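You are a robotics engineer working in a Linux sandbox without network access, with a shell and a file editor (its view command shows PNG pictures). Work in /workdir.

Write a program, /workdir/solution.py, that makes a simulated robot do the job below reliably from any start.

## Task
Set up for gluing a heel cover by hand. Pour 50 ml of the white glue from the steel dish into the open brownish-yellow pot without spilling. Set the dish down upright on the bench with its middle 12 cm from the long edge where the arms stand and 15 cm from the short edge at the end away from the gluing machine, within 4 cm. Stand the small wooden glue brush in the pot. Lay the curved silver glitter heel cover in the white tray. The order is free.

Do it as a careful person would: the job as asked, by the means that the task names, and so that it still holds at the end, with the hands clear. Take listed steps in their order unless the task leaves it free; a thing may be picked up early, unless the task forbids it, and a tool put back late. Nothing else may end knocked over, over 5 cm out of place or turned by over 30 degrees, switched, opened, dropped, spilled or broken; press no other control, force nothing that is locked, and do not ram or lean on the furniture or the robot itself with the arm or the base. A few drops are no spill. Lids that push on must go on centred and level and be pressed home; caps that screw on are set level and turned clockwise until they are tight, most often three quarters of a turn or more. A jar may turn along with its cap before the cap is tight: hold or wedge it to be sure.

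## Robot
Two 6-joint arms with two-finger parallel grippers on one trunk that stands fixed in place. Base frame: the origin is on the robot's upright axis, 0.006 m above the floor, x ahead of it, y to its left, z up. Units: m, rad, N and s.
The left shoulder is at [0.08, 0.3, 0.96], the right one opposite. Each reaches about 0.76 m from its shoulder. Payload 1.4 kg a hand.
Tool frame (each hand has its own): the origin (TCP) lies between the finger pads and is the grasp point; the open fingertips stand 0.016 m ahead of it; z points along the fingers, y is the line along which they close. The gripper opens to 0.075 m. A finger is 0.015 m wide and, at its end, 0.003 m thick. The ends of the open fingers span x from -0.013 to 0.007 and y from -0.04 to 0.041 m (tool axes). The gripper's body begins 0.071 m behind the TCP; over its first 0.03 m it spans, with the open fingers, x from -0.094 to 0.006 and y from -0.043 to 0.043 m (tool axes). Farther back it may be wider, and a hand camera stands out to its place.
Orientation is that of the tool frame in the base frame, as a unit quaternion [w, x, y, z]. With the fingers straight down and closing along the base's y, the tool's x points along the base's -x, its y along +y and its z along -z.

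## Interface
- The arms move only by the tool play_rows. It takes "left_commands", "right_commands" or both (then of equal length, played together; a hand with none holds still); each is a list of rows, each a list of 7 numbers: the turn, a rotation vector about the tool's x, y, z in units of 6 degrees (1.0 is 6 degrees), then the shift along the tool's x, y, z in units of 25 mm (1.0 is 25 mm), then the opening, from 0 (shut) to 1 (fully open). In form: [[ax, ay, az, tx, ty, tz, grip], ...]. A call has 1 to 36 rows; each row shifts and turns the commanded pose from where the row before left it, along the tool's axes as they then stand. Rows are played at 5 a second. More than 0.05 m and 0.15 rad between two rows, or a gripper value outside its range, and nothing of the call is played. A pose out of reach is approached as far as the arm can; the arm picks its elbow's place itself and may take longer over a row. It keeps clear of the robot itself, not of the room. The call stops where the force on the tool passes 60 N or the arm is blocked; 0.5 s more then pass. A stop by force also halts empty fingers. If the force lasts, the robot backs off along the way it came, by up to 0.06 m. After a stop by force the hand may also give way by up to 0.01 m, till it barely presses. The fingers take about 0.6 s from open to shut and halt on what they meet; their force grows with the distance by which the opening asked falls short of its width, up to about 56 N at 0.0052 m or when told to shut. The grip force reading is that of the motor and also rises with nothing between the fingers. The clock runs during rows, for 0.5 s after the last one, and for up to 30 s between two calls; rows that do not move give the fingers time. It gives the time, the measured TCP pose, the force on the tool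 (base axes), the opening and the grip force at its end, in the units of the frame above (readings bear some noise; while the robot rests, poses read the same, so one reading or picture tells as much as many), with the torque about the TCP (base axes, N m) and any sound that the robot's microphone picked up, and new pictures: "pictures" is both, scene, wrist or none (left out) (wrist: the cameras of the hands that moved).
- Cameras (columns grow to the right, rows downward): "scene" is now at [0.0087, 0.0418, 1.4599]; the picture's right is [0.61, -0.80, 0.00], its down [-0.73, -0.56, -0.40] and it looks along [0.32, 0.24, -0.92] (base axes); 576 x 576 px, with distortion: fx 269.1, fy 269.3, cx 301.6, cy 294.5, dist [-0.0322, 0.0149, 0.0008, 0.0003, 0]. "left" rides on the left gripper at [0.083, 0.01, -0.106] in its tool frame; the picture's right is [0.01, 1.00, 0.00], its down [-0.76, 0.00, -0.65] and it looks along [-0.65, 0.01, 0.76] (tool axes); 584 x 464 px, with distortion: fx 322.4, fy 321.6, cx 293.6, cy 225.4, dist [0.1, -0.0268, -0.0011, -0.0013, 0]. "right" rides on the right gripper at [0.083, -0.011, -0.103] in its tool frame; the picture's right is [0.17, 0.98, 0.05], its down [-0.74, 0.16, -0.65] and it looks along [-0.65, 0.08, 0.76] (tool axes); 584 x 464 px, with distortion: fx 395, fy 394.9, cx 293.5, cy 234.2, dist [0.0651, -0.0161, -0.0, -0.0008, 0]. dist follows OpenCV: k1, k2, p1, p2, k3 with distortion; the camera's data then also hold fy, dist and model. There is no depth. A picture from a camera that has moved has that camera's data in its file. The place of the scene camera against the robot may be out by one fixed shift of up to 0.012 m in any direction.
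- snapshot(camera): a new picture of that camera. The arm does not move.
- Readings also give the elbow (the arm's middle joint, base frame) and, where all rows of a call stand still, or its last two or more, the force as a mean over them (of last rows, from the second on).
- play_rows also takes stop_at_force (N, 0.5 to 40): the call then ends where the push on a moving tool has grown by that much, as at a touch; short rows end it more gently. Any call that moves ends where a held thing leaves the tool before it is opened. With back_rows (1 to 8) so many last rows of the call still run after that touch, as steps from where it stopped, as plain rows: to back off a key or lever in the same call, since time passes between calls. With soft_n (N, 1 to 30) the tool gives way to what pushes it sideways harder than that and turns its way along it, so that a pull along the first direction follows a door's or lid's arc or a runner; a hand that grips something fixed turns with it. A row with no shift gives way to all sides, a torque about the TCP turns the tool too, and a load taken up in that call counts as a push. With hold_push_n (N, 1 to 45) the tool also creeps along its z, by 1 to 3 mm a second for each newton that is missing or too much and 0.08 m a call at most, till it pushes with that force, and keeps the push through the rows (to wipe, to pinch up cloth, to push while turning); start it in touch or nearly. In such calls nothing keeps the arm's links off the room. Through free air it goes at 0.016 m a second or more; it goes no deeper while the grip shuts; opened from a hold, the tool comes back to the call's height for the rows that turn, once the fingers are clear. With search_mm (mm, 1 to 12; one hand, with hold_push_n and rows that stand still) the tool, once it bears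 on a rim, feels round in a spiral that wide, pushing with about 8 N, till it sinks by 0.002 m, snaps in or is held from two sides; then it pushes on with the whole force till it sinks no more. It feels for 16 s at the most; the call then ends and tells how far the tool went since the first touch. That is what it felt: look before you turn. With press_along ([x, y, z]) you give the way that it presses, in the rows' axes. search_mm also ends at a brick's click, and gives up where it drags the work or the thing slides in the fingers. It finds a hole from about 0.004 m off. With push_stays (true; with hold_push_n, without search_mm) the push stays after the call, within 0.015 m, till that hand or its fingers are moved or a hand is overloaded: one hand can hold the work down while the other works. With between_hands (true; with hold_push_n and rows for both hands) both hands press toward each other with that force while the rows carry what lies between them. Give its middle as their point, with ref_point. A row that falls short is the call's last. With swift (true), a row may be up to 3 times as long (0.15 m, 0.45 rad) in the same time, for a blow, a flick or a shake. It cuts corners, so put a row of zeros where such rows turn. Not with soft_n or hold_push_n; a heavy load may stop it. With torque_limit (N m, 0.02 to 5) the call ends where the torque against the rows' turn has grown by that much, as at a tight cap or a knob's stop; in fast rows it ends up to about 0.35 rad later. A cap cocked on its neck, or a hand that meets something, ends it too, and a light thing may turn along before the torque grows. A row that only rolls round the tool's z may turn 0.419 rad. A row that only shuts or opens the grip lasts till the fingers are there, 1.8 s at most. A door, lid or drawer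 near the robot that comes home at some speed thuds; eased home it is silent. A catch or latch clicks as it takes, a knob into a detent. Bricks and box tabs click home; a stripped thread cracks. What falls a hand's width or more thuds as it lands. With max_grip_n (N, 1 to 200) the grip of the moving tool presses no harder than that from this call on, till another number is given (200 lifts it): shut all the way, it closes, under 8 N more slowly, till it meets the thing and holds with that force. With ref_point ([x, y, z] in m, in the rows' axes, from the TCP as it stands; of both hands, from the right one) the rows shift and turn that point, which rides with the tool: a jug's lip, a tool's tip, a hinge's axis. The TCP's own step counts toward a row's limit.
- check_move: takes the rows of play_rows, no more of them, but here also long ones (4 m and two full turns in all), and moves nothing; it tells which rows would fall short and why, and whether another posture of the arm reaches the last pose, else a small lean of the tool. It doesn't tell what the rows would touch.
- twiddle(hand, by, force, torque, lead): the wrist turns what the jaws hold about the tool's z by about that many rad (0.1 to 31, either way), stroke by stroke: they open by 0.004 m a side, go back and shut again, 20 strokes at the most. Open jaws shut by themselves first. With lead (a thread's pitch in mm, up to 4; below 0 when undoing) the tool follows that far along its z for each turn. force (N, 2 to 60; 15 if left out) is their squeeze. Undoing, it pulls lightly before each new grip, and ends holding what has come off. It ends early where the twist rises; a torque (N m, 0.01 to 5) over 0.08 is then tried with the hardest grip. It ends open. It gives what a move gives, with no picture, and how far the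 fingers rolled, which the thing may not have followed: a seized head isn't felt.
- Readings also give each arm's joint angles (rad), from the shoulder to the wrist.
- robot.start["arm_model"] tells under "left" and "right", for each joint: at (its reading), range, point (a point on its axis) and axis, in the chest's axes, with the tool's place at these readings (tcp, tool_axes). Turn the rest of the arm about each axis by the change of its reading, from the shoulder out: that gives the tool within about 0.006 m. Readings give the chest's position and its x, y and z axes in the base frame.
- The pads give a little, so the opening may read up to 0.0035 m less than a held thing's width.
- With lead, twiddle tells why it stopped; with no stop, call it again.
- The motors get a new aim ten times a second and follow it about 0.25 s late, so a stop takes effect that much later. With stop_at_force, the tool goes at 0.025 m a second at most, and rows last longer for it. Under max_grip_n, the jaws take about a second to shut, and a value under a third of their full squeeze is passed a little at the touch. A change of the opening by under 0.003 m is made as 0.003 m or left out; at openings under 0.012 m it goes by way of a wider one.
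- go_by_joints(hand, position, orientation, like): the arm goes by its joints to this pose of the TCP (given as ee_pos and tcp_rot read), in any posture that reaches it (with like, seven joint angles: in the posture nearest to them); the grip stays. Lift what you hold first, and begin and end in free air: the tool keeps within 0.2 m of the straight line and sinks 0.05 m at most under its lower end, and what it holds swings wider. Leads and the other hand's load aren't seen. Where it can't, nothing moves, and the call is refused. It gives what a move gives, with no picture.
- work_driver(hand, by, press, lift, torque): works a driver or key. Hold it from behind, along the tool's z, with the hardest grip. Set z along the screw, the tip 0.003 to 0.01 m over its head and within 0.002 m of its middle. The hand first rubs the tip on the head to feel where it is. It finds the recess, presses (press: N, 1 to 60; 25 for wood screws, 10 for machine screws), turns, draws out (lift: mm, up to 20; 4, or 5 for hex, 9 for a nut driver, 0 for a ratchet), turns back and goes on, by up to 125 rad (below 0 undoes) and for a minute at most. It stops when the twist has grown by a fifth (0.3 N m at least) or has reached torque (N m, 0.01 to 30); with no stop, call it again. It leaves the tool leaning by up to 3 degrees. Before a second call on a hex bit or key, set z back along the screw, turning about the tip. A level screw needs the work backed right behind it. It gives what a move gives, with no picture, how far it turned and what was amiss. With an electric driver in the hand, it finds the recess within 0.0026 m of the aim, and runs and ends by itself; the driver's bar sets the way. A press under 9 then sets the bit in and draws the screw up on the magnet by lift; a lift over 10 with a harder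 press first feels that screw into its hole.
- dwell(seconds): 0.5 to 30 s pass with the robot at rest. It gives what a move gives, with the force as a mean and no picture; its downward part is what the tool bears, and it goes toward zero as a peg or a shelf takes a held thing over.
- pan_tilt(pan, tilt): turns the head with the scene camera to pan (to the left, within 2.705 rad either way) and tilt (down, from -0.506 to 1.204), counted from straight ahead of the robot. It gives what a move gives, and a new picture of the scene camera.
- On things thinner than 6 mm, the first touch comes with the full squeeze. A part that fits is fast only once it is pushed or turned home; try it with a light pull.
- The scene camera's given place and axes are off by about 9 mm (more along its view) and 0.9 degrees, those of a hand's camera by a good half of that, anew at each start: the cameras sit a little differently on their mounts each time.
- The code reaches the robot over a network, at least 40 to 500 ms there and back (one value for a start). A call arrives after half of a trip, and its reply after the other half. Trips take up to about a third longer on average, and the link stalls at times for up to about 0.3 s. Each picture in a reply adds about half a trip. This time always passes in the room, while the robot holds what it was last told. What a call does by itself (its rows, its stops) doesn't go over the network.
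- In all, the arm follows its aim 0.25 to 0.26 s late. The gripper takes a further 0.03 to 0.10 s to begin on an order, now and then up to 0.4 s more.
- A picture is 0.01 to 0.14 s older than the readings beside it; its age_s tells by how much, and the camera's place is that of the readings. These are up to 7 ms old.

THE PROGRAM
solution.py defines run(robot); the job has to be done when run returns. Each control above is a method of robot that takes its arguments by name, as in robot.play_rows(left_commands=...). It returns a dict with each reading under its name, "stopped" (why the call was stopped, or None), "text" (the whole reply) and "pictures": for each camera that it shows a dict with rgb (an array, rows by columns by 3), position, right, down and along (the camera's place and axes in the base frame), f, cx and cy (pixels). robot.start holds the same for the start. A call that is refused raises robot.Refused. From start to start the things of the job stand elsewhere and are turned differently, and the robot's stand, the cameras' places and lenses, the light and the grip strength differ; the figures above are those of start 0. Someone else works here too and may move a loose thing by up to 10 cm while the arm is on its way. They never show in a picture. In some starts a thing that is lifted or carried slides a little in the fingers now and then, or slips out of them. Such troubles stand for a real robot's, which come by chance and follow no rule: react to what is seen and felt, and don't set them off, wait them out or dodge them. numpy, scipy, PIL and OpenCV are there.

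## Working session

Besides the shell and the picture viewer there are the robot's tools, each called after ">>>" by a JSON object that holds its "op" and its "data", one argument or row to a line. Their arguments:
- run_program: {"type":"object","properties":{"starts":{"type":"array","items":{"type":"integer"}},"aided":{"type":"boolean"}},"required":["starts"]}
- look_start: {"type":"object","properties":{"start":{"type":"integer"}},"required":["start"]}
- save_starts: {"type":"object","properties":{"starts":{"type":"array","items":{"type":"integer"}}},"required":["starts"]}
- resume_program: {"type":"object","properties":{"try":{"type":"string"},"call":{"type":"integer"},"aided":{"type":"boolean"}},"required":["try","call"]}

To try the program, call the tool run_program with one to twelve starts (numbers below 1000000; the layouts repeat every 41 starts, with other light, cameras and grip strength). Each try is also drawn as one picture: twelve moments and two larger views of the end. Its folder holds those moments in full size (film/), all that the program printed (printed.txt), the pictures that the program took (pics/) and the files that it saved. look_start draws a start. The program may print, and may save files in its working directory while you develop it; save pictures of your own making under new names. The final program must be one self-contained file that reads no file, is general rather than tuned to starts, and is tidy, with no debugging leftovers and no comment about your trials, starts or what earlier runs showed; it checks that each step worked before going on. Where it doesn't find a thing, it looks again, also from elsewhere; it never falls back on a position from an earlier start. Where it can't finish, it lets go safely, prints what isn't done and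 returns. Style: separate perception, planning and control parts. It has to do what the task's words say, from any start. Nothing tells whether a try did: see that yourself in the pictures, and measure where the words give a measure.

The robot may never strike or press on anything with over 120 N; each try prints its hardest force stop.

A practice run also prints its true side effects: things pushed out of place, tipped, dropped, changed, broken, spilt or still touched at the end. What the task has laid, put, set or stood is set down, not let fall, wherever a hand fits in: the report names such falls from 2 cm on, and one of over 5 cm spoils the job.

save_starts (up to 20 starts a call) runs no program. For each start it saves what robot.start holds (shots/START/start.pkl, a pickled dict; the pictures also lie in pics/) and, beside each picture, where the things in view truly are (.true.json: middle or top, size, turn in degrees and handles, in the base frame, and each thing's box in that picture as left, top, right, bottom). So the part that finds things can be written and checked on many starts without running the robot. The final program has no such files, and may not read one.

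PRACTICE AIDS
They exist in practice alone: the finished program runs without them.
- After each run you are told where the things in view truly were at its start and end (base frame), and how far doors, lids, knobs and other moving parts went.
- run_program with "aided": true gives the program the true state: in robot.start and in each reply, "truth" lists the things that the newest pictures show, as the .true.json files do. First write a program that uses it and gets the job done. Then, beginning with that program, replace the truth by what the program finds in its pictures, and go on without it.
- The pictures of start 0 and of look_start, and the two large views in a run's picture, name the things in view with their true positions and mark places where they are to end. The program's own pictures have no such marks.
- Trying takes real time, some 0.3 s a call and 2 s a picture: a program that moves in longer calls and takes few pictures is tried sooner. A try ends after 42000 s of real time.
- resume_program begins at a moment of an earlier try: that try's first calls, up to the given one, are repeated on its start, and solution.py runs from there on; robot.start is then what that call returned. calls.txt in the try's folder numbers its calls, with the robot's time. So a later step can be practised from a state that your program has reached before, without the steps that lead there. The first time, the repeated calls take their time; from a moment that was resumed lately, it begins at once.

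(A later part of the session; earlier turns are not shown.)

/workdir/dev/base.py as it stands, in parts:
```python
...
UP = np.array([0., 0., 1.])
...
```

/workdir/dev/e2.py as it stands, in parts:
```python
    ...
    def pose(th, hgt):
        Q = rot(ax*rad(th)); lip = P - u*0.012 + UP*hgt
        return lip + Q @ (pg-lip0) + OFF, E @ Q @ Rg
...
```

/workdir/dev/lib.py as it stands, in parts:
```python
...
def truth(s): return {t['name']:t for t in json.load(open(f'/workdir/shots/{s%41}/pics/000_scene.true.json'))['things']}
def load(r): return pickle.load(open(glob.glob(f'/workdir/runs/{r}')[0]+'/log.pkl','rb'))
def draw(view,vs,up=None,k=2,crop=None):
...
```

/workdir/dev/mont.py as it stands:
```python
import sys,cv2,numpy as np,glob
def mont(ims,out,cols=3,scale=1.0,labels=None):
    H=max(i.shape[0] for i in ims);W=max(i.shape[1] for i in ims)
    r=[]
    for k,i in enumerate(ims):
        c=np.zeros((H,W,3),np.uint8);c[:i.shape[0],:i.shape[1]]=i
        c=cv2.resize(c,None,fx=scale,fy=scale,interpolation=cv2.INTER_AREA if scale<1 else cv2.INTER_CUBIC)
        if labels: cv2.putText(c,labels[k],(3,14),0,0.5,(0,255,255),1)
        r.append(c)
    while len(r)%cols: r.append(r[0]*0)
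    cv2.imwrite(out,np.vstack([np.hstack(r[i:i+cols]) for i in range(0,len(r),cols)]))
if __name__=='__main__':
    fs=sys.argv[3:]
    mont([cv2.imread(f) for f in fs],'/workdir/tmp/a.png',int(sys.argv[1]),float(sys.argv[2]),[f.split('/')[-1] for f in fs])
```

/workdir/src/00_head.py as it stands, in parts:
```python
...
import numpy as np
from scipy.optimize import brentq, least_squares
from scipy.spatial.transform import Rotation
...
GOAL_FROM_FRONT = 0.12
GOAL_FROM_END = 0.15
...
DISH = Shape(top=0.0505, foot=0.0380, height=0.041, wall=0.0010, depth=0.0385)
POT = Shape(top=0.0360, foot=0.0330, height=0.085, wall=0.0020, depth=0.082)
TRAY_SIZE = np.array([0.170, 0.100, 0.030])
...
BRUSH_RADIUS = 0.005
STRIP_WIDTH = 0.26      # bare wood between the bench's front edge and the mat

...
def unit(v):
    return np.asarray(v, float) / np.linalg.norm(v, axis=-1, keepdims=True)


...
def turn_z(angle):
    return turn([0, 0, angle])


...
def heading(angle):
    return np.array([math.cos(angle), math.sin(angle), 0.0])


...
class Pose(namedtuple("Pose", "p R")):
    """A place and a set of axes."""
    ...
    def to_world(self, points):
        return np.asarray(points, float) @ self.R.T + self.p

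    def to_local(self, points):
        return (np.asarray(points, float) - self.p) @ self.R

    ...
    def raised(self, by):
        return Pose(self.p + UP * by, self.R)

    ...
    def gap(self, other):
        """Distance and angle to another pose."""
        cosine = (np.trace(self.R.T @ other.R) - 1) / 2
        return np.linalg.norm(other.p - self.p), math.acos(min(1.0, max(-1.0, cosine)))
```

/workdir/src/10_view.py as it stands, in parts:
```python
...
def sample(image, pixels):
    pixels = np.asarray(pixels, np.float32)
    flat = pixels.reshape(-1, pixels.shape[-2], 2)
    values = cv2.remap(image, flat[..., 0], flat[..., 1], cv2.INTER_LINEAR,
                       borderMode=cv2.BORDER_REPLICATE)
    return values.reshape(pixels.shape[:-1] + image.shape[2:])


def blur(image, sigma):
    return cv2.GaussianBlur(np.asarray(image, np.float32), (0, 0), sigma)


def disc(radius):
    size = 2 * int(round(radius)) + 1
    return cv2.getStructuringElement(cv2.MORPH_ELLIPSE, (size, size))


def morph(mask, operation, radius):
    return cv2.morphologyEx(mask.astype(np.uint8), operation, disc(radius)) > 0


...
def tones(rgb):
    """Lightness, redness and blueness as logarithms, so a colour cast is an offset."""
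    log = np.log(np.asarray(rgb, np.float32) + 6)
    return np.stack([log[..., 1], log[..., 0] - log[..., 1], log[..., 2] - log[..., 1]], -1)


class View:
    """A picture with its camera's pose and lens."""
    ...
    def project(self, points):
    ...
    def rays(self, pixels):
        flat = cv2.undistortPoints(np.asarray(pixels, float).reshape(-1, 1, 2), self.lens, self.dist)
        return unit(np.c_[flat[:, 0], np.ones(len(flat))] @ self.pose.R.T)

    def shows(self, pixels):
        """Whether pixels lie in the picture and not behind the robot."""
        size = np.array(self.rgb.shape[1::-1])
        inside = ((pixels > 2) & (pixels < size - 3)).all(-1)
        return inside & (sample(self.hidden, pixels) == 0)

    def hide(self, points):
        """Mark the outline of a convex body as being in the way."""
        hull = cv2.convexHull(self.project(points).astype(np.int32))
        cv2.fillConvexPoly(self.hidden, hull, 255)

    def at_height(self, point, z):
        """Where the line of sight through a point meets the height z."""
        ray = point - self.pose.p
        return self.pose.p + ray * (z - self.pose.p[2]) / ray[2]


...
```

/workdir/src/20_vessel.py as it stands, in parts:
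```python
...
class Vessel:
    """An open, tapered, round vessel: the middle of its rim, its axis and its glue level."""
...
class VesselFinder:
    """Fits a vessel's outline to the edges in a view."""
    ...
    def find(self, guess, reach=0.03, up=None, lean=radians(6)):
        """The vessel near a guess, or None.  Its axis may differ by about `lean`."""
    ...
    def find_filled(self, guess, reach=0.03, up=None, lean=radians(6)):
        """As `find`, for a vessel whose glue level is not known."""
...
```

View /workdir/tmp/a.png

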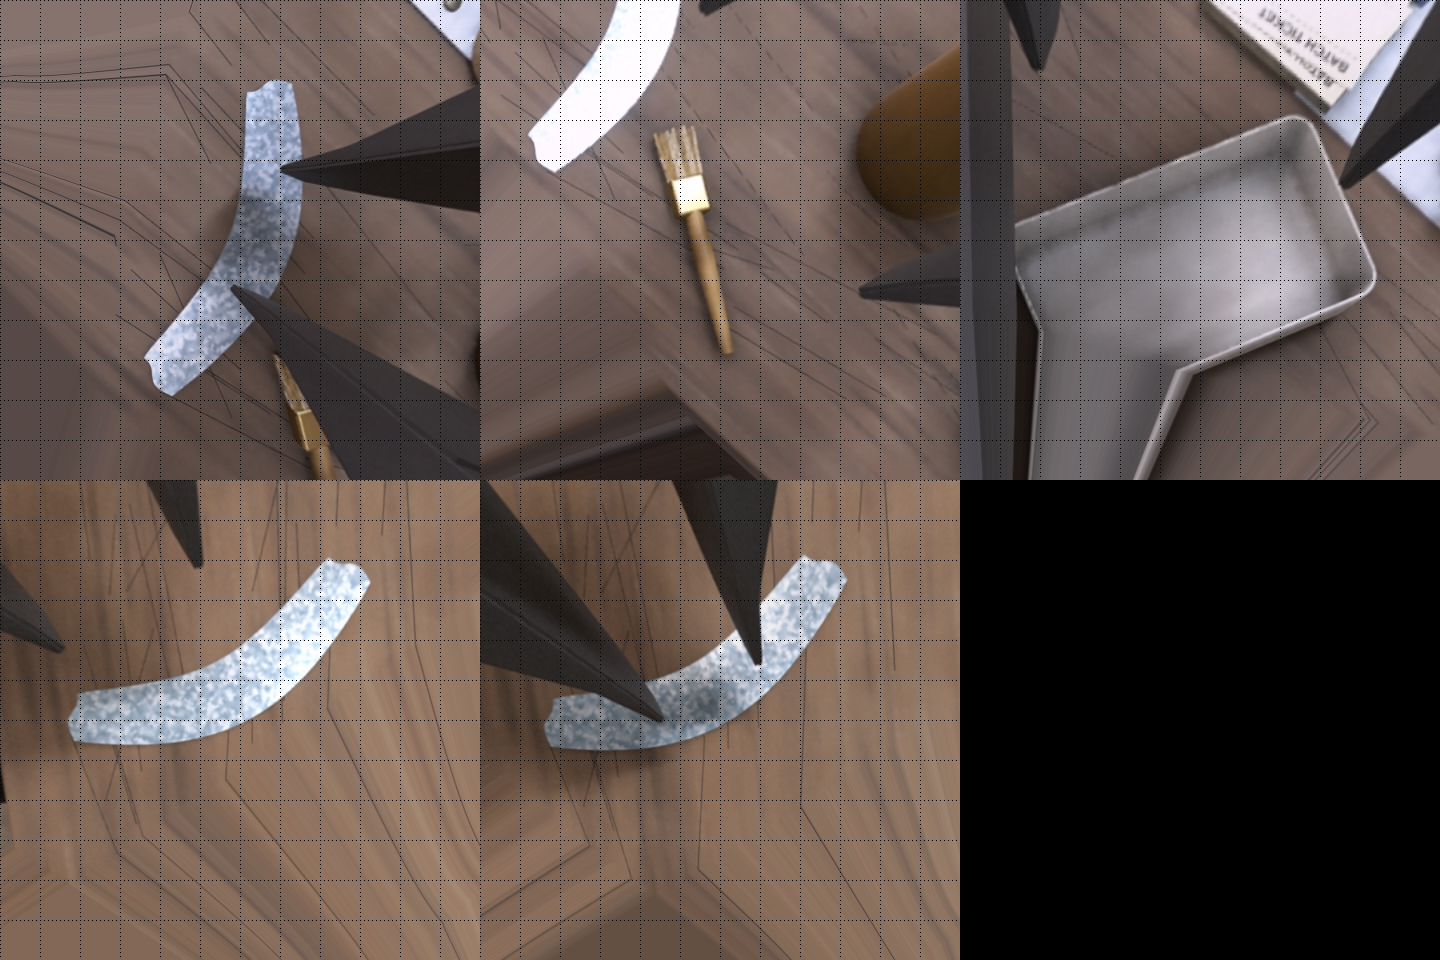

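```bash
cd /workdir/dev && cat > t_s.py <<'E'
from lib import *
R=[]
for s in range(40):
    T=truth(s)
    try:
        b=T['bench back strip']; c=T.get('long glitter heel cover'); t=T['white work tray']
        u=-heading(radians(b['yaw'])); F=Pose(np.array(b['top'])+u*b['size'][0]/2-np.cross(UP,u)*b['size'][1]/2,np.c_[u,np.cross(UP,u),UP])
        g=lambda n:F.to_local(T[n]['centre'])[:2].round(2) if n in T else None
        print(s,b['size'][0],b['top'][2],b['yaw'],T.get('steel glue dish',{}).get('size',[0])[0],t['size'][0],'dish',g('steel glue dish'),'pot',g('yellow glue pot'),'br',g('glue brush'),'cov',g('long glitter heel cover'),'tray',g('white work tray'),round((t['yaw']-b['yaw'])%180),t['centre'][:2]); R.append((b['size'][0],b['top'][2],t['size'][0]))
    except KeyError as e: print(s,e)
R=np.array(R); p=np.polyfit(R[:,0],R[:,1],1); print(p,np.std(np.polyval(p,R[:,0])-R[:,1]), (R[:,1]/R[:,0]).mean(),(R[:,1]/R[:,0]).std(),(R[:,2]/R[:,0]).mean(),(R[:,2]/R[:,0]).std())
E
python t_s.py | sed 's/  */ /g'
```

```text
0 1.35 0.761 140.0 0.106 0.174 dish [-0.21 0.07] pot [-0.36 0.14] br [-0.34 0.02] cov [-0.51 0.11] tray [-0.67 0.15] 57 [0.301, 0.126]
1 1.297 0.727 132.0 0.102 0.167 dish [-0.2 0.08] pot [-0.34 0.14] br [-0.34 0.04] cov [-0.49 0.1 ] tray [-0.65 0.12] 14 [0.274, 0.119]
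2 1.32 0.754 138.0 0.104 0.17 dish [-0.19 0.08] pot [-0.36 0.14] br [-0.42 0.03] cov [-0.5 0.11] tray [-0.65 0.1 ] 22 [0.281, 0.089]
3 1.347 0.757 141.0 0.106 0.174 dish [-0.23 0.14] pot [-0.37 0.16] br [-0.38 0.03] cov [-0.51 0.11] tray [-0.7 0.08] 172 [0.309, 0.058]
4 1.352 0.778 129.0 0.107 0.174 dish [-0.18 0.15] pot [-0.34 0.15] br [-0.36 0.06] cov [-0.51 0.11] tray [-0.68 0.12] 161 [0.284, 0.058]
5 1.284 0.729 141.0 0.101 0.165 dish [-0.19 0.13] pot [-0.38 0.14] br [-0.35 0.04] cov [-0.49 0.1 ] tray [-0.71 0.1 ] 161 [0.271, 0.148]
6 1.32 0.754 130.0 0.104 0.17 dish [-0.27 0.16] pot [-0.42 0.16] br [-0.38 0.01] cov [-0.5 0.1] tray [-0.7 0.17] 176 [0.308, 0.082]
7 1.356 0.774 131.0 0.107 0.175 dish [-0.27 0.15] pot [-0.39 0.19] br [-0.42 0.08] cov [-0.51 0.11] tray [-0.78 0.09] 150 [0.236, 0.118]
8 1.281 0.731 137.0 0.101 0.165 dish [-0.2 0.15] pot [-0.38 0.18] br [-0.37 0.08] cov [-0.49 0.1 ] tray [-0.65 0.12] 129 [0.267, 0.074]
9 1.285 0.726 136.0 0.101 0.166 dish [-0.19 0.11] pot [-0.33 0.16] br [-0.39 0.05] cov [-0.49 0.1 ] tray [-0.7 0.12] 65 [0.243, 0.175]
10 1.3 0.734 130.0 0.102 0.167 dish [-0.21 0.15] pot [-0.34 0.17] br [-0.39 0.05] cov [-0.49 0.1 ] tray [-0.65 0.07] 130 [0.291, 0.039]
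11 1.341 0.765 136.0 0.106 0.173 dish [-0.22 0.06] pot [-0.37 0.15] br [-0.46 0.01] cov [-0.51 0.11] tray [-0.66 0.06] 46 [0.285, 0.058]
12 1.295 0.743 133.0 0.102 0.167 dish [-0.24 0.13] pot [-0.39 0.19] br [-0.37 0.07] cov [-0.49 0.1 ] tray [-0.58 0.04] 92 [0.251, -0.031]
13 1.282 0.729 138.0 0.101 0.165 dish [-0.18 0.06] pot [-0.34 0.12] br [-0.35 0.02] cov [-0.48 0.1 ] tray [-0.7 0.15] 176 [0.259, 0.182]
14 1.32 0.751 142.0 0.104 0.17 dish [-0.19 0.15] pot [-0.35 0.16] br [-0.23 0.03] cov [-0.5 0.11] tray [-0.69 0.11] 104 [0.237, 0.119]
15 1.283 0.727 140.0 0.101 0.165 dish [-0.24 0.11] pot [-0.39 0.14] br [-0.32 0. ] cov [-0.49 0.1 ] tray [-0.72 0.11] 47 [0.269, 0.138]
16 1.32 0.76 135.0 0.104 0.17 dish [-0.18 0.14] pot [-0.4 0.14] br [-0.27 0.15] cov [-0.5 0.11] tray [-0.75 0.1 ] 179 [0.218, 0.124]
17 1.32 0.756 137.0 0.104 0.17 dish [-0.2 0.15] pot [-0.32 0.16] br [-0.29 0.03] cov [-0.5 0.11] tray [-0.72 0.12] 75 [0.265, 0.137]
18 1.298 0.733 137.0 0.102 0.167 dish [-0.19 0.16] pot [-0.4 0.13] br [-0.27 0.07] cov [-0.49 0.1 ] tray [-0.64 0.16] 13 [0.323, 0.144]
19 1.294 0.734 130.0 0.102 0.167 dish [-0.2 0.14] pot [-0.4 0.17] br [-0.32 0.06] cov [-0.49 0.1 ] tray [-0.67 0.12] 31 [0.336, 0.035]
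20 1.356 0.765 128.0 0.107 0.175 dish [-0.18 0.16] pot [-0.38 0.16] br [-0.38 0.02] cov [-0.51 0.11] tray [-0.66 0.14] 108 [0.287, 0.085]
21 1.32 0.744 132.0 0.104 0.17 dish [-0.18 0.14] pot [-0.32 0.17] br [-0.36 0.05] cov [-0.5 0.11] tray [-0.72 0.11] 74 [0.258, 0.082]
22 1.32 0.75 95.0 0.104 0.17 dish [-0.22 0.17] pot [-0.33 0.15] br [-0.21 0.04] cov [-0.5 0.11] tray [-0.76 0.1 ] 118 [0.292, 0.231]
23 1.344 0.772 140.0 0.106 0.173 dish [-0.17 0.05] pot [-0.37 0.17] br [-0.35 0.01] cov [-0.51 0.11] tray [-0.71 0.06] 2 [0.265, 0.093]
24 1.358 0.767 133.0 0.107 0.175 dish [-0.21 0.14] pot [-0.34 0.14] br [-0.3 0.04] cov [-0.51 0.11] tray [-0.69 0.14] 85 [0.29, 0.082]
25 1.347 0.775 139.0 0.106 0.173 dish [-0.23 0.15] pot [-0.38 0.16] br [-0.37 0.03] cov [-0.51 0.11] tray [-0.65 0.11] 86 [0.311, 0.075]
26 1.346 0.755 136.0 0.106 0.173 dish [-0.23 0.17] pot [-0.38 0.14] br [-0.25 0.04] cov [-0.51 0.11] tray [-0.79 0.14] 101 [0.236, 0.244]
27 1.32 0.746 133.0 0.104 0.17 dish [-0.24 0.05] pot [-0.41 0.19] br [-0.39 0.05] cov [-0.5 0.11] tray [-0.77 0.16] 179 [0.287, 0.197]
28 1.281 0.718 97.0 0.101 0.165 dish [-0.18 0.14] pot [-0.33 0.12] br [-0.34 0.01] cov [-0.49 0.1 ] tray [-0.69 0.13] 141 [0.343, 0.21]
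29 1.289 0.734 139.0 0.102 0.166 dish [-0.21 0.16] pot [-0.38 0.08] br [-0.22 0.06] cov [-0.49 0.1 ] tray [-0.69 0.07] 0 [0.192, 0.103]
30 1.32 0.758 141.0 0.104 0.17 dish [-0.17 0.05] pot [-0.36 0.17] br [-0.28 0.12] cov [-0.5 0.1] tray [-0.65 0.1 ] 113 [0.244, 0.09]
31 1.32 0.746 132.0 0.104 0.17 dish [-0.19 0.15] pot [-0.39 0.13] br [-0.37 0. ] cov [-0.5 0.11] tray [-0.62 0.14] 101 [0.333, 0.112]
32 1.295 0.735 129.0 0.102 0.167 dish [-0.2 0.15] pot [-0.4 0.19] br [-0.29 0.02] cov [-0.49 0.1 ] tray [-0.69 0.13] 126 [0.247, 0.085]
33 1.32 0.746 130.0 0.104 0.17 dish [-0.18 0.07] pot [-0.4 0.15] br [-0.29 0.03] cov [-0.5 0.1] tray [-0.7 0.14] 87 [0.289, 0.172]
34 1.287 0.735 131.0 0.101 0.166 dish [-0.18 0.07] pot [-0.38 0.16] br [-0.36 0.04] cov [-0.49 0.1 ] tray [-0.65 0.08] 85 [0.24, 0.057]
35 1.32 0.749 133.0 0.104 0.17 dish [-0.27 0.15] pot [-0.4 0.17] br [-0.3 0.03] cov [-0.5 0.11] tray [-0.72 0.11] 127 [0.221, 0.124]
36 1.346 0.763 128.0 0.106 0.173 dish [-0.17 0.04] pot [-0.4 0.16] br [-0.4 0.06] cov [-0.51 0.11] tray [-0.73 0.15] 11 [0.307, 0.113]
37 1.352 0.768 142.0 0.107 0.174 dish [-0.18 0.15] pot [-0.34 0.19] br [-0.33 0.02] cov [-0.51 0.11] tray [-0.75 0.09] 90 [0.271, 0.127]
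38 1.32 0.741 129.0 0.104 0.17 dish [-0.23 0.14] pot [-0.35 0.14] br [-0.34 0.01] cov [-0.5 0.1] tray [-0.64 0.13] 129 [0.332, -0.005]
39 1.29 0.723 132.0 0.102 0.166 dish [-0.24 0.16] pot [-0.39 0.09] br [-0.32 0.01] cov [-0.49 0.1 ] tray [-0.66 0.15] 0 [0.306, 0.117]
[ 0.5961 -0.0375] 0.005778506741650227 0.5676417434008745 0.004404765179311204 0.1287952184547902 0.00017446018148956655
```

```bash
cd /workdir && python - <<'E'
import re
p='src/00_head.py'; s=open(p).read()
s=s.replace("from scipy.optimize import brentq, least_squares","from scipy.optimize import brentq, least_squares, minimize")
s=s.replace("STRIP_WIDTH = 0.26 ","BENCH_HEIGHT = 0.75     # a first guess only\nSTRIP_WIDTH = 0.26 ")
open(p,'w').write(s)
E
cat > src/30_flat.py <<'E'
# ---- things that lie flat ---------------------------------------------------
def mirrored(half, flip):
    """A closed outline from one half of it."""
    half = np.array(half, float) * 1e-3
    return np.vstack([half, half[::-1] * flip, half[:1]])


def paleness(tone):
    return tone @ np.float32([0.3, -1.0, 1.0])


def yellowness(tone):
    return tone @ np.float32([0.3, 0.0, -1.0])


# Outlines run anticlockwise (mm).  The brush's head is toward +x, the cover's back toward +y.
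Pattern = namedtuple("Pattern", "name outline height feature")
COVER = Pattern("heel cover", mirrored(
    [(0, -14.5), (20, -16.5), (40, -22), (73, -30), (79, -19), (80, -8), (60, 2), (40, 9), (20, 13),
     (0, 14.5)], [-1, 1]), 0.001, paleness)
BRUSH = Pattern("brush", mirrored(
    [(-57.5, -3), (-30, -4.8), (0, -4.6), (13, -3.8), (14, -7.5), (31, -7.5), (57.5, -9.5)],
    [1, -1]), BRUSH_RADIUS, yellowness)
TRAY = Pattern("tray", mirrored(
    [(-85, -38), (-82, -46), (-73, -50), (73, -50), (82, -46), (85, -38)], [1, -1]), TRAY_SIZE[2], paleness)

Sighting = namedtuple("Sighting", "pose size score")


def along_outline(outline, spacing):
    """Evenly spaced points of an outline and its inward normals there."""
    run = np.r_[0, np.cumsum(np.linalg.norm(np.diff(outline, axis=0), axis=1))]
    marks = np.linspace(0, run[-1], int(run[-1] / spacing) + 2)
    points = np.c_[np.interp(marks, run, outline[:, 0]), np.interp(marks, run, outline[:, 1])]
    return (points[1:] + points[:-1]) / 2, unit(np.diff(points, axis=0)) @ [[0, 1], [-1, 0]]


class Chart:
    """A view redrawn from above, as if all that it shows lay in one level plane."""

    def __init__(self, view, frame, xs, ys, cell):
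        self.frame, self.cell, self.corner = frame, cell, np.array([xs[0], ys[0]])
        self.x, self.y = np.meshgrid(np.arange(*xs, cell), np.arange(*ys, cell))
        self.points = frame.to_world(np.stack([self.x, self.y, 0 * self.x], -1))
        pixels = view.project(self.points)
        self.shown = view.shows(pixels)
        self.tone = tones(sample(blur(view.rgb, 0.6), pixels))

    def slopes(self, feature, soft=0.15):
        """The feature's gradient, with all clear edges of about unit length."""
        smooth = blur(feature, 1.0)
        slope = np.stack([cv2.Sobel(smooth, -1, 1, 0), cv2.Sobel(smooth, -1, 0, 1)], -1)
        weight = morph(self.shown, cv2.MORPH_ERODE, 1) / (np.linalg.norm(slope, axis=-1) + soft)
        return (slope * weight[..., None]).astype(np.float32)

    def match(self, outline, slopes, angles, allowed=True):
        """Where an outline, higher inside than outside, best follows the slopes."""
        points, normals = along_outline(outline, self.cell)
        half = int(np.linalg.norm(points, axis=1).max() / self.cell) + 1
        best = (-1.0,)
        for angle in angles:
            spin = turn_z(angle)[:2, :2].T
            columns, rows = (np.round(points @ spin / self.cell).astype(int) + half).T
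            kernel = np.zeros((2 * half + 1, 2 * half + 1, 2), np.float32)
            np.add.at(kernel, (rows, columns), normals @ spin)
            score = allowed * sum(cv2.filter2D(slopes[..., i], -1, kernel[..., i],
                                               borderType=cv2.BORDER_CONSTANT) for i in range(2))
            at = score.argmax()
            best = max(best, (score.flat[at], self.x.flat[at], self.y.flat[at], angle))

        def cells(x):
            return (points @ turn_z(x[2])[:2, :2].T * x[3] + x[:2] - self.corner) / self.cell

        def agreement(x):
            return (sample(slopes, cells(x)) * (normals @ turn_z(x[2])[:2, :2].T)).sum(1).mean()

        start = np.r_[best[1:], 1.0]
        steps = np.vstack([np.zeros(4), np.diag([self.cell, self.cell, 0.03, 0.03])])
        x = minimize(lambda x: 4 * (x[3] - 1) ** 2 - agreement(x), start, method="Nelder-Mead",
                     options=dict(initial_simplex=start + steps, xatol=2e-4, fatol=1e-3)).x
        shown = sample(self.shown.astype(np.float32), cells(x)).mean()
        return Sighting(self.frame @ Pose(np.r_[x[:2], 0], turn_z(x[2])), x[3],
                        agreement(x) / max(shown, 0.7))


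class Bench(namedtuple("Bench", "frame scale")):
    """The bench top.  Its frame is at the front corner away from the machine, y to the back."""

    @property
    def z(self):
        return self.frame.p[2]

    @property
    def strip(self):
        return STRIP_WIDTH * self.scale

    @property
    def goal(self):
        return self.frame.to_world([-GOAL_FROM_END, GOAL_FROM_FRONT, 0])

    def chart(self, view, height, near=None, reach=0.0):
        """A chart of the bare strip, or of a part of it, at a height over the top."""
        middle = self.frame.to_world([-0.45, 0.12, 0]) if near is None else near
        cell = np.clip(0.7 * np.linalg.norm(middle - view.pose.p) / view.lens[0, 0], 0.0015, 0.0025)
        if near is None:
            return Chart(view, self.frame.raised(height), (-1.1, 0.1), (-0.1, 0.45), cell)
        x, y, _ = self.frame.to_local(near)
        return Chart(view, self.frame.raised(height), (x - reach, x + reach), (y - reach, y + reach), cell)


def find_flat(view, bench, pattern, near=None, reach=0.12):
    """The pose of a flat thing on the bench, or None."""
    chart = bench.chart(view, pattern.height * bench.scale, near, reach + 0.1)
    found = chart.match(pattern.outline * bench.scale, chart.slopes(pattern.feature(chart.tone)),
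                        np.radians(np.arange(0, 180 if pattern is TRAY else 360, 5)),
                        (chart.y > -0.03) & (chart.x < 0.03))
    return found


def find_edge(chart, axis, around, span):
    """Where, near a guess, the colour changes along a whole straight line of the chart."""
    tone, shown = (a if axis == 0 else a.swapaxes(0, 1) for a in (chart.tone, chart.shown))
    across, along = (chart.x[0], chart.y[:, 0]) if axis == 0 else (chart.y[:, 0], chart.x[0])
    rows = (along > span[0]) & (along < span[1])
    smooth = cv2.blur(tone[rows], (1, 9)) * np.float32([0.5, 2, 2])
    step = np.linalg.norm(smooth[:, 4:] - smooth[:, :-4], axis=-1)
    step *= shown[rows, 4:] & shown[rows, :-4]
    strength = (step / (step + 0.15)).mean(0) * np.exp(-((across[2:-2] - around) / 0.03) ** 2)
    peak = slice(max(strength.argmax() - 2, 0), strength.argmax() + 3)
    return np.average(across[2:-2][peak], weights=strength[peak] ** 4 + 1e-12)


def find_bench(view):
    """The bench, from the corner of its white mat and its own edges, or None."""
    chart = Chart(view, Pose(UP * BENCH_HEIGHT, np.eye(3)), (0.1, 1.5), (-0.8, 0.7), 0.005)
    white = blur(morph(chart.tone[..., 0] > np.percentile(chart.tone[chart.shown, 0], 98) - 0.35,
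                       cv2.MORPH_CLOSE, 2), 1.0)
    middle = np.array([-0.2, 0.1])
    corner = np.array([(-0.6, 0.0), (0.0, 0.0), (0.0, 0.45)]) - middle
    mat = chart.match(corner, chart.slopes(white, 0.5), np.radians(np.arange(-135, 0, 2)))
    if mat.score < 0.3:
        return None
    frame = mat.pose @ Pose(np.r_[-middle * mat.size - [0, STRIP_WIDTH], 0], np.eye(3))
    chart = Chart(view, frame, (-0.65, 0.1), (-0.1, 0.36), 0.002)
    front, back = (find_edge(chart, 1, y, (-0.6, -0.02)) for y in (0.0, STRIP_WIDTH))
    corner = frame.to_world([find_edge(chart, 0, 0.005, (0.02, 0.24)), front, 0])
    # A larger bench is also higher, so the strip's apparent width gives both.
    eye = view.pose.p[2]
    size = (back - front) / STRIP_WIDTH / (eye - BENCH_HEIGHT)
    scale = size * eye / (1 + size * BENCH_HEIGHT)
    return Bench(Pose(view.at_height(corner, BENCH_HEIGHT * scale), frame.R), scale)


def find_vessel(view, bench, shape, near=None, reach=0.12):
    """A vessel that stands on the bench, found by its colour and then its outline, or None."""
    chart = bench.chart(view, shape.height * bench.scale * 0.6, near, reach + 0.05)
    bare = chart.shown & (chart.y > 0) & (chart.y < bench.strip) & (chart.x < 0)
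    if bare.sum() < 100:
        return None
    tone = chart.tone - np.median(chart.tone[bare], axis=0)
    if shape is POT:
        like = np.clip(-tone[..., 2] / 0.8, 0, 1) * (tone[..., 0] < 0.15) * chart.shown
    else:
        like = np.clip(tone[..., 0] / 0.4, 0, 1) * (tone[..., 2] > -0.1) * chart.shown
    inner, outer = (cv2.filter2D(like, -1, kernel / kernel.sum())
                    for kernel in (disc(0.034 / chart.cell), disc(0.07 / chart.cell)))
    score = (inner - outer) * (chart.y > 0) & (chart.x < 0)
    finder, found = VesselFinder(view), []
    least = score.max() * 0.6
    while score.max() > max(least, 0.1) and len(found) < 4:
        spot = chart.points.reshape(-1, 3)[score.argmax()]
        score[np.linalg.norm(chart.points - spot, axis=-1) < 0.06] = 0
        guess = Vessel(shape, bench.scale, spot + UP * shape.height * bench.scale * 0.4,
                       level=0.022 if shape is DISH else None)
        vessel = finder.find_filled(guess, 0.025) if shape is DISH else finder.find(guess, 0.025)
        stands = vessel and abs(vessel.centre[2] - vessel.height - bench.z) < 0.12 * (view.pose.p[2] - bench.z)
        found.append(vessel if stands else None)
        if stands and vessel.support > 0.85:
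            break
    return max(filter(None, found), key=lambda vessel: vessel.support, default=None)


E
cat >> dev/lib.py <<'E'
def true_bench(s):
    b=truth(s)['bench back strip']; u=-heading(radians(b['yaw']))
    return Bench(Pose(np.array(b['top'])+u*b['size'][0]/2-np.cross(UP,u)*b['size'][1]/2,np.c_[u,np.cross(UP,u),UP]),b['size'][0]/1.32)
def poly(im,view,P,col,k=2):
    cv2.polylines(im,[((view.project(P)+.5)*k-.5).round().astype(np.int32)],False,col,1)
def outl(im,view,pat,pose,s,col=(0,255,0),k=2): poly(im,view,pose.to_world(np.c_[pat.outline*s,np.zeros(len(pat.outline))]),col,k)
E
cat > dev/t_scene.py <<'E'
from lib import *
ims=[]
for r,s in [('003*',28),('005*t9',9),('005*t0',0),('005*t21',21)]:
    L=load(r); T=truth(s); tb=true_bench(s)
    o=[o for t,o in L if t in('scene','pan_tilt')][-1 if s==28 else 0]
    v=View(o['pictures']['scene']); v.hide(np.array(list(itertools.product((-.07,.175),(-.42,.42),(.8,.9)))))
    t0=time.time(); b=find_bench(v); print(s,'bench',b.frame.p-tb.frame.p,np.degrees(b.frame.gap(tb.frame)[1]),b.scale/tb.scale,time.time()-t0)
    vs=[find_vessel(v,b,sh) for sh in (DISH,POT)]; print(time.time()-t0)
    for x,n in zip(vs,['steel glue dish','yellow glue pot']): print(n,x and (x.centre-T[n]['centre'],x.support))
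    im=draw(v,vs); poly(im,v,b.frame.to_world([(-.3,0,0),(0,0,0),(0,b.strip,0),(-.3,b.strip,0)]),(0,0,255))
    for pat in (COVER,BRUSH,TRAY):
        f=find_flat(v,b,pat); print(pat.name,f.pose.p,f.size,f.score,time.time()-t0); outl(im,v,pat,f.pose,b.scale*f.size)
    c=(v.project(b.frame.to_world([-.4,.13,0]))*2).astype(int); ims.append(cv2.getRectSubPix(im,(640,600),tuple(map(float,c))))
mont(ims,'/workdir/tmp/a.png',2,1.0)
E
cd dev && python t_scene.py
```

```text
28 bench [-0.0316 -0.031   0.0133] 1.1810065891491124 1.00479449367477 0.4458920955657959Traceback (most recent call last):
  File "/workdir/dev/t_scene.py", line 8, in <module>
    vs=[find_vessel(v,b,sh) for sh in (DISH,POT)]; print(time.time()-t0)
        ~~~~~~~~~~~^^^^^^^^
  File "/workdir/src/30_flat.py", line 167, in find_vessel
    score = (inner - outer) * (chart.y > 0) & (chart.x < 0)
            ~~~~~~~~~~~~~~~~~~~~~~~~~~~~~~~~^~~~~~~~~~~~~~~
TypeError: ufunc 'bitwise_and' not supported for the input types, and the inputs could not be safely coerced to any supported types according to the casting rule ''safe''
```

View /workdir/tmp/a.png

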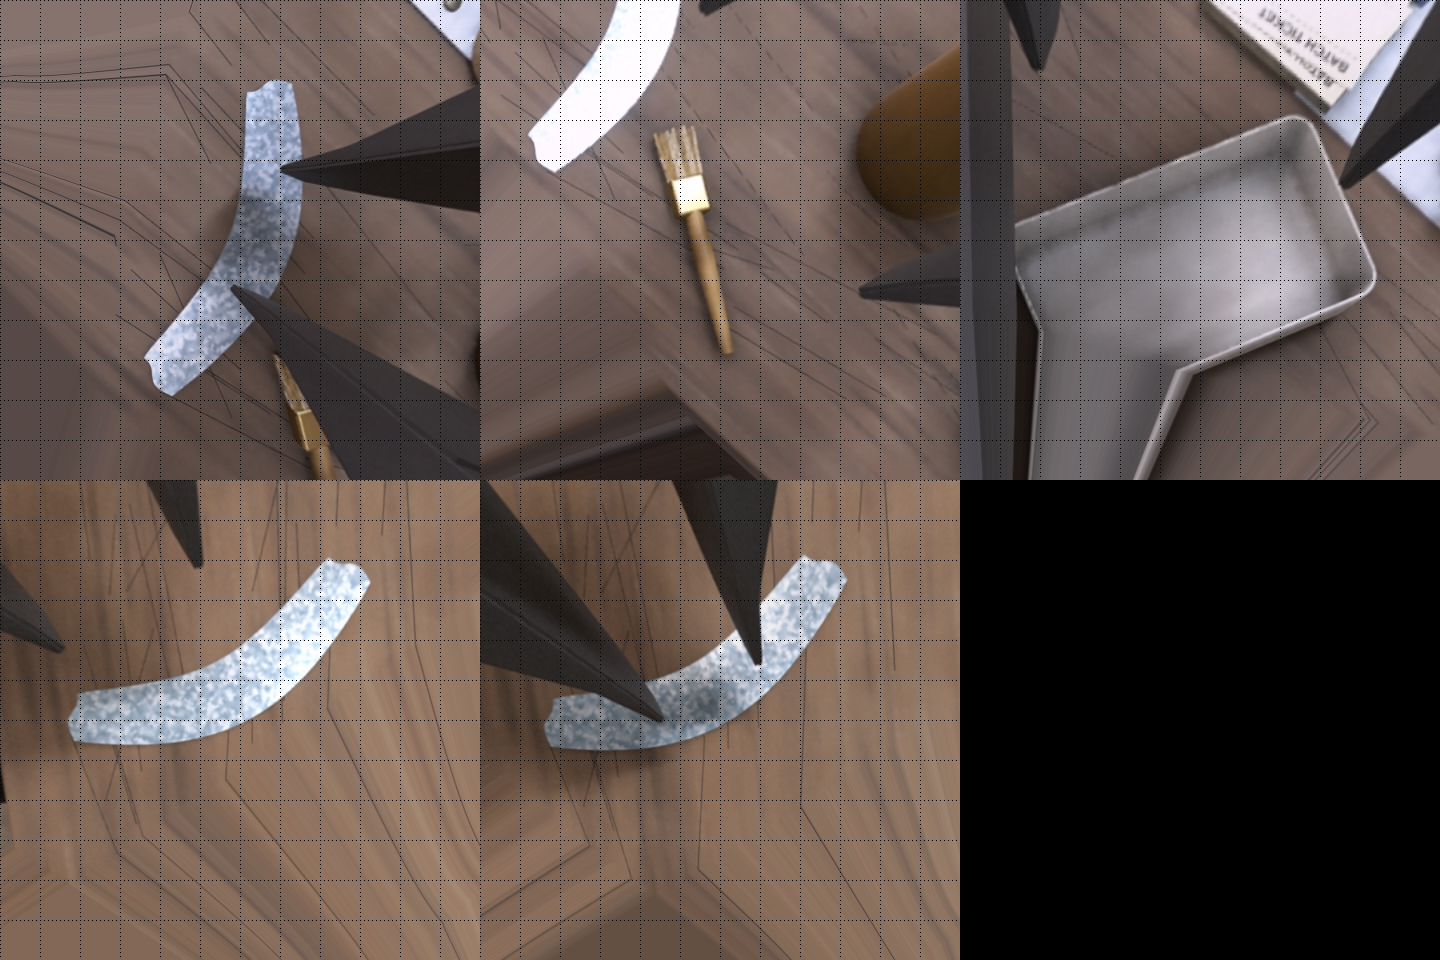

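```bash
cd /workdir && sed -i 's/score = (inner - outer) \* (chart.y > 0) & (chart.x < 0)/score = (inner - outer) * ((chart.y > 0) \& (chart.y < bench.strip + 0.05) \& (chart.x < 0))/' src/30_flat.py && cd dev && python t_scene.py
```

```text
28 bench [-0.0316 -0.031   0.0133] 1.1810065891491124 1.00479449367477 0.43610620498657227
1.1788856983184814
steel glue dish (array([-0.0192,  0.0085,  0.0324]), np.float64(0.9682539682539683))
yellow glue pot (array([-0.0136,  0.0042,  0.0459]), np.float64(1.0))
heel cover [ 0.3324 -0.0046  0.7323] 1.0253438065167075 0.7621518649423406 1.8970701694488525
brush [ 0.2588 -0.1496  0.7362] 0.9874988415157155 0.7154294474523714 2.668161153793335
tray [0.3303 0.2086 0.7606] 1.0091627908635048 0.8209872000163836 3.0720081329345703
9 bench [ 0.0223 -0.0535  0.0232] 0.8859136063132096 1.026191994306267 0.42707347869873047
1.218212366104126
steel glue dish (array([ 0.0106, -0.0153,  0.0261]), np.float64(0.994535519125683))
yellow glue pot (array([ 0.0122, -0.0161,  0.0384]), np.float64(0.8846153846153846))
heel cover [ 0.3884 -0.0115  0.7502] 0.9909916715684679 0.8250509940184586 1.9133760929107666
brush [ 0.4183 -0.1146  0.7542] 0.9771087186791159 0.692887956964618 2.6936800479888916
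tray [0.2402 0.1479 0.7792] 0.9673557129101373 0.7488731165759752 3.0953900814056396
0 bench [ 0.0074 -0.0294  0.0141] 0.25488409875194695 1.0104965654400266 0.42026829719543457
2.1646010875701904
steel glue dish (array([-0.0135,  0.008 ,  0.0282]), np.float64(0.9725274725274725))
yellow glue pot (array([-0.0041,  0.005 ,  0.0384]), np.float64(1.0))
heel cover [ 0.3947 -0.0084  0.7761] 1.0043984748690613 0.8285677442146258 2.8096959590911865
brush [ 0.4567 -0.1743  0.7803] 0.9800649361591778 0.6616112767812655 3.4985828399658203
tray [0.2911 0.13   0.8061] 0.9837152289090918 0.7292943424945081 3.931495428085327
21 bench [-0.0456  0.0473  0.0132] 1.088514073230493 1.009597100596588 0.43570899963378906
1.2300145626068115
steel glue dish (array([-0.0039,  0.0173,  0.0266]), np.float64(0.9723756906077348))
yellow glue pot (array([0.0017, 0.011 , 0.0398]), np.float64(0.8974358974358975))
heel cover [ 0.4027 -0.0807  0.7582] 1.0096615788730485 0.8319145301437465 2.1530723571777344
brush [ 0.4497 -0.2109  0.7622] 1.0004334020404995 0.5840718395228163 3.035512685775757
tray [0.2518 0.0845 0.7875] 0.9825557010543322 0.8079157016380754 3.472449541091919
```

View /workdir/tmp/a.png

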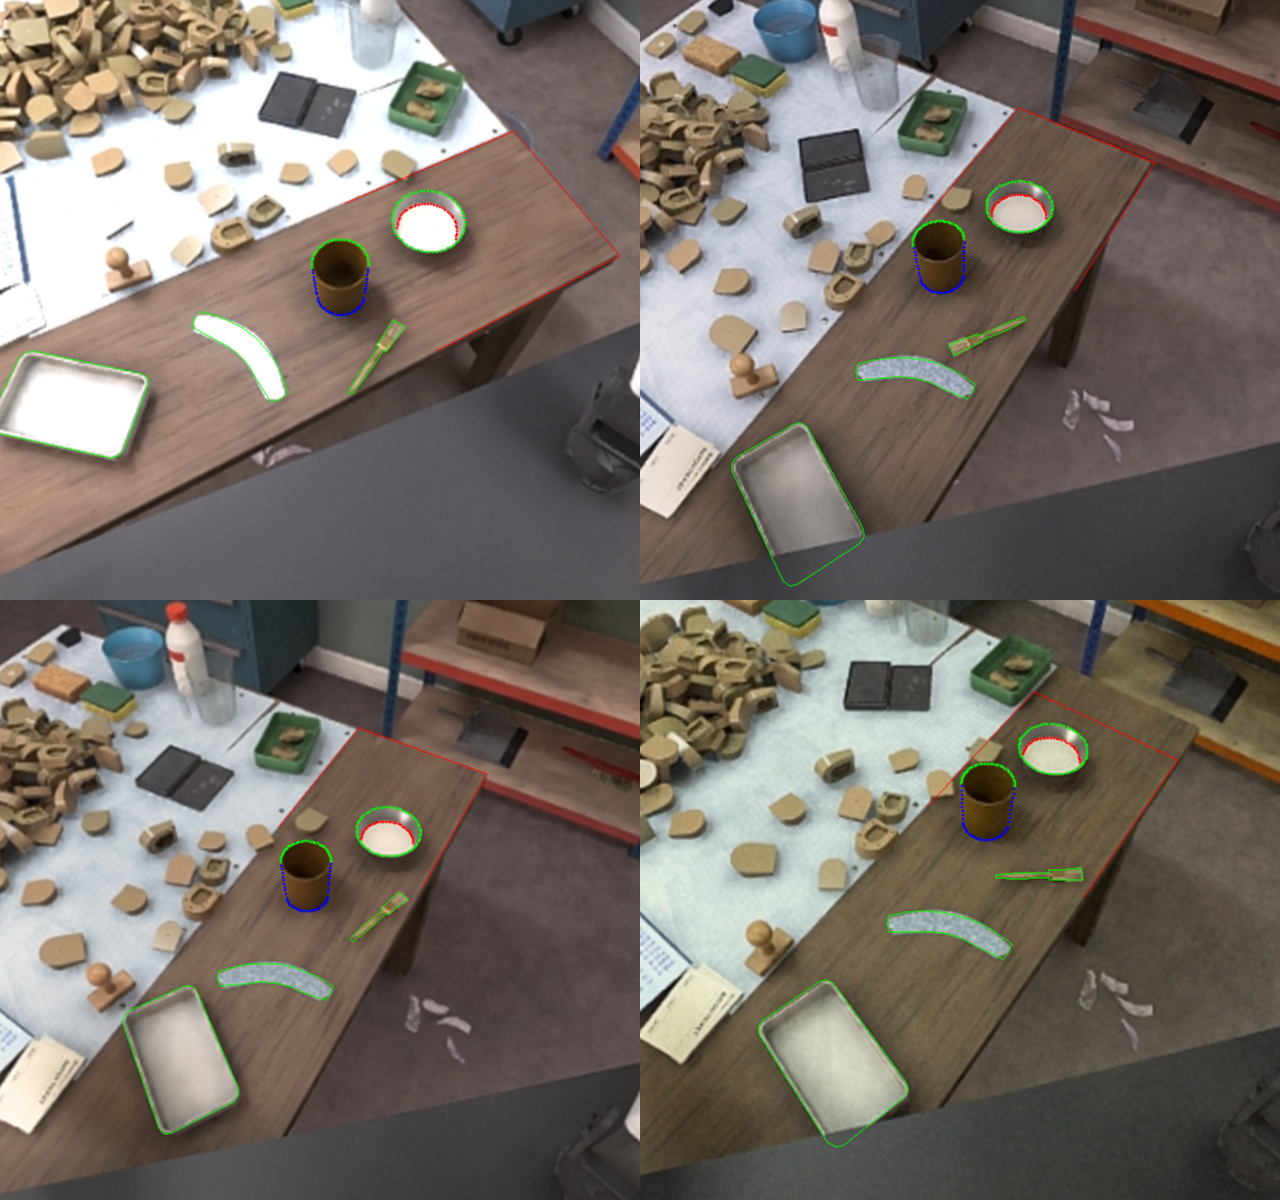

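```bash
cd /workdir/dev && ls ../pics ../runs/004_start28 && python - <<'E'
from lib import *
st=pickle.load(open('../shots/0/start.pkl','rb')); v=View(st['pictures']['scene'])
tb=true_bench(0)
for px,z in [((527,276),.761),((527,276),.782),((444,282),.761),((338,301),.776)]:
    r=v.rays(px)[0]; p=v.at_height(v.pose.p+r,z); print(p,tb.frame.to_local(p))
print(tb.frame.to_local([.712,-.275,.761]))
E
grep -ril goal ../shots/0 ../start0 ../pics ../runs --include=*.json --include=*.txt | head
```

```text
../pics:

../runs/004_start28:
calls.txt
film
film.png
log.pkl
pics
printed.txt
solution.py
[ 0.7054 -0.2682  0.761 ] [-0.1118  0.1081  0.    ]
[ 0.6844 -0.2589  0.782 ] [-0.1339  0.1018  0.021 ]
[ 0.5351 -0.0788  0.761 ] [-0.364   0.1437  0.    ]
[0.2914 0.1318 0.776 ] [-0.6861  0.1485  0.015 ]
[-0.1024  0.1072  0.    ]
```

>>> {"op": "look_start", "data": {
  "start": 28
}}

```text
clock: 0.0
left_ee_pos: [0.3069, 0.2977, 1.0127]
left_tcp_rot: [0.003, 0.004, 1.0, -0.004]
left_ft_force: [-0.2, -0.8, -0.1]
left_moment: [0.01, 0.02, -0.02]
left_grip_width: 0.075
left_finger_force: 0.0
left_joint angles: [0.005, 0.073, 0.0, 1.62, 1.443, 1.564, -0.003]
left_elbow: [0.099, 0.2999, 1.2229]
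right_ee_pos: [0.3084, -0.2473, 1.0126]
right_tcp_rot: [0.005, 0.001, 1.0, 0.005]
right_ft_force: [0.2, -0.8, 0.6]
right_moment: [-0.01, -0.01, 0.05]
right_grip_width: 0.075
right_finger_force: 0.0
right_joint angles: [0.173, 0.089, 0.0, 1.6, 1.44, 1.562, 0.175]
right_elbow: [0.103, -0.2919, 1.223]
chest position: [-0.0, 0.0001, 0.9599]
chest axes: [[1.0, -0.0002, 0.0], [0.0002, 1.0, 0.0], [0.0, 0.0, 1.0]]
head pan, tilt: [-0.152, 1.201]
pictures: runs/006_start28/pics/000_scene.png, runs/006_start28/pics/000_right.png, runs/006_start28/pics/000_left.png
```

```bash
cd /workdir/dev && python - <<'E'
from lib import *
im=cv2.imread('../runs/006_start28/pics/000_scene.png'); 
st=pickle.load(open('../shots/28/start.pkl','rb')); v=View(st['pictures']['scene']); tb=true_bench(28)
im=cv2.resize(im,None,fx=2,fy=2,interpolation=cv2.INTER_CUBIC)
poly(im,v,tb.frame.to_world([(-1.281,0,0),(0,0,0),(0,.223,0),(-1.281,.223,0),(-1.281,0,0)]),(0,0,255))
cv2.imwrite('../tmp/a.png',im[200:800]); print(truth(28)['bench back strip'],tb.frame)
E
```

```text
{'name': 'bench back strip', 'top': [0.334, 0.156, 0.718], 'size': [1.281, 0.223], 'yaw': 97.0} Pose(p=array([ 0.3014, -0.4933,  0.718 ]), R=array([[ 0.1219,  0.9925,  0.    ],
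       [-0.9925,  0.1219,  0.    ],
       [-0.    , -0.    ,  1.    ]]))
```

View /workdir/tmp/a.png

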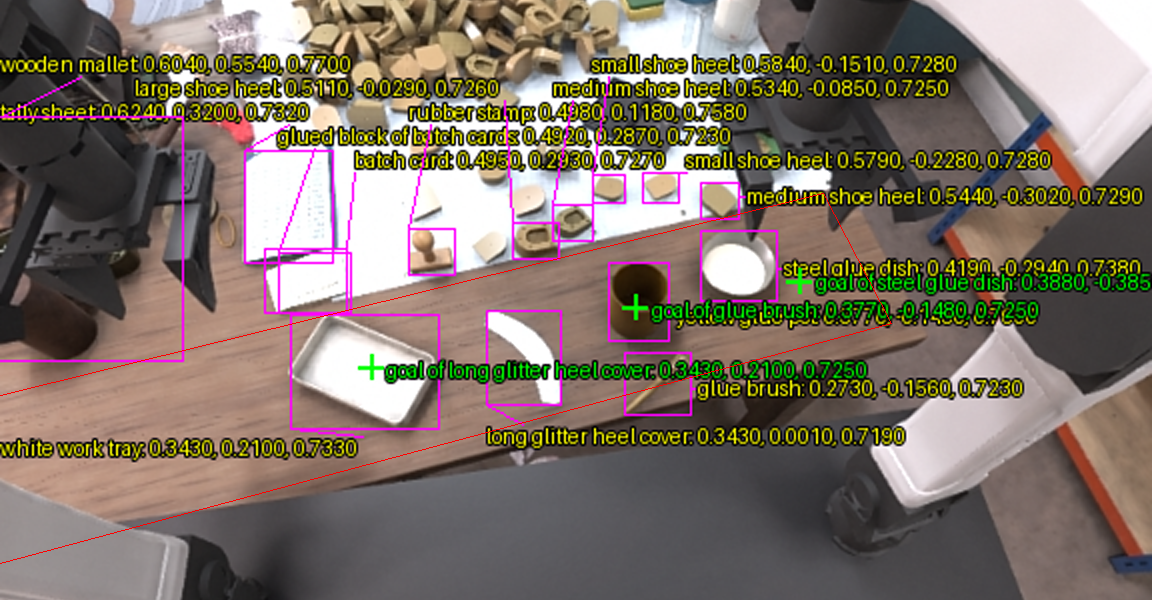

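```bash
cd /workdir && python - <<'E'
p='dev/lib.py'; s=open(p).read()
s=s.replace("+u*b['size'][0]/2-np.cross(UP,u)*b['size'][1]/2,","+u*b['size'][0]*(.5+.05/1.32)-np.cross(UP,u)*(b['size'][1]/2+.017),")
open(p,'w').write(s)
p='src/30_flat.py'; s=open(p).read()
a=s.index("    white = blur(morph("); b=s.index("    middle = np.array([-0.2, 0.1])")
s=s[:a]+s[b:]
s=s.replace("chart.slopes(white, 0.5), np.radians(np.arange(-135, 0, 2)))","chart.slopes(paleness(chart.tone), 0.6),\n                      np.radians(np.arange(-135, 0, 1.5)))")
open(p,'w').write(s)
p='src/00_head.py'; s=open(p).read()
s=s.replace("STRIP_WIDTH = 0.26      #","STRIP_WIDTH = 0.267     #")
open(p,'w').write(s)
E
cd dev && python t_scene.py | grep -v -e cover -e brush -e tray
```

```text
28 bench [-0.0196  0.0146  0.0054] 1.292148678802944 0.9938562722931722 0.6252784729003906
1.42970609664917
steel glue dish (array([-0.0233,  0.0113,  0.0403]), np.float64(0.9735449735449735))
yellow glue pot (array([-0.0175,  0.0056,  0.0536]), np.float64(1.0))
9 bench [ 0.0085 -0.0131  0.014 ] 1.0431889720309582 1.0135661803152514 0.6236598491668701
1.5982739925384521
steel glue dish (array([ 0.0026, -0.0127,  0.0358]), np.float64(1.0))
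yellow glue pot (array([ 0.0058, -0.0154,  0.0467]), np.float64(0.8846153846153846))
0 bench [-0.013   0.0093  0.0049] 0.5157614256039066 0.998492343542752 0.6367776393890381
2.592719078063965
steel glue dish (array([-0.0201,  0.0105,  0.036 ]), np.float64(0.9725274725274725))
yellow glue pot (array([-0.0104,  0.0058,  0.0462]), np.float64(1.0))
21 bench [-0.0064  0.0252  0.0073] 0.7545580019692839 1.0017542213205894 0.6583766937255859
1.609997272491455
steel glue dish (array([-0.0085,  0.0192,  0.0317]), np.float64(0.9779005524861878))
yellow glue pot (array([-0.0034,  0.0123,  0.0459]), np.float64(0.8974358974358975))
```

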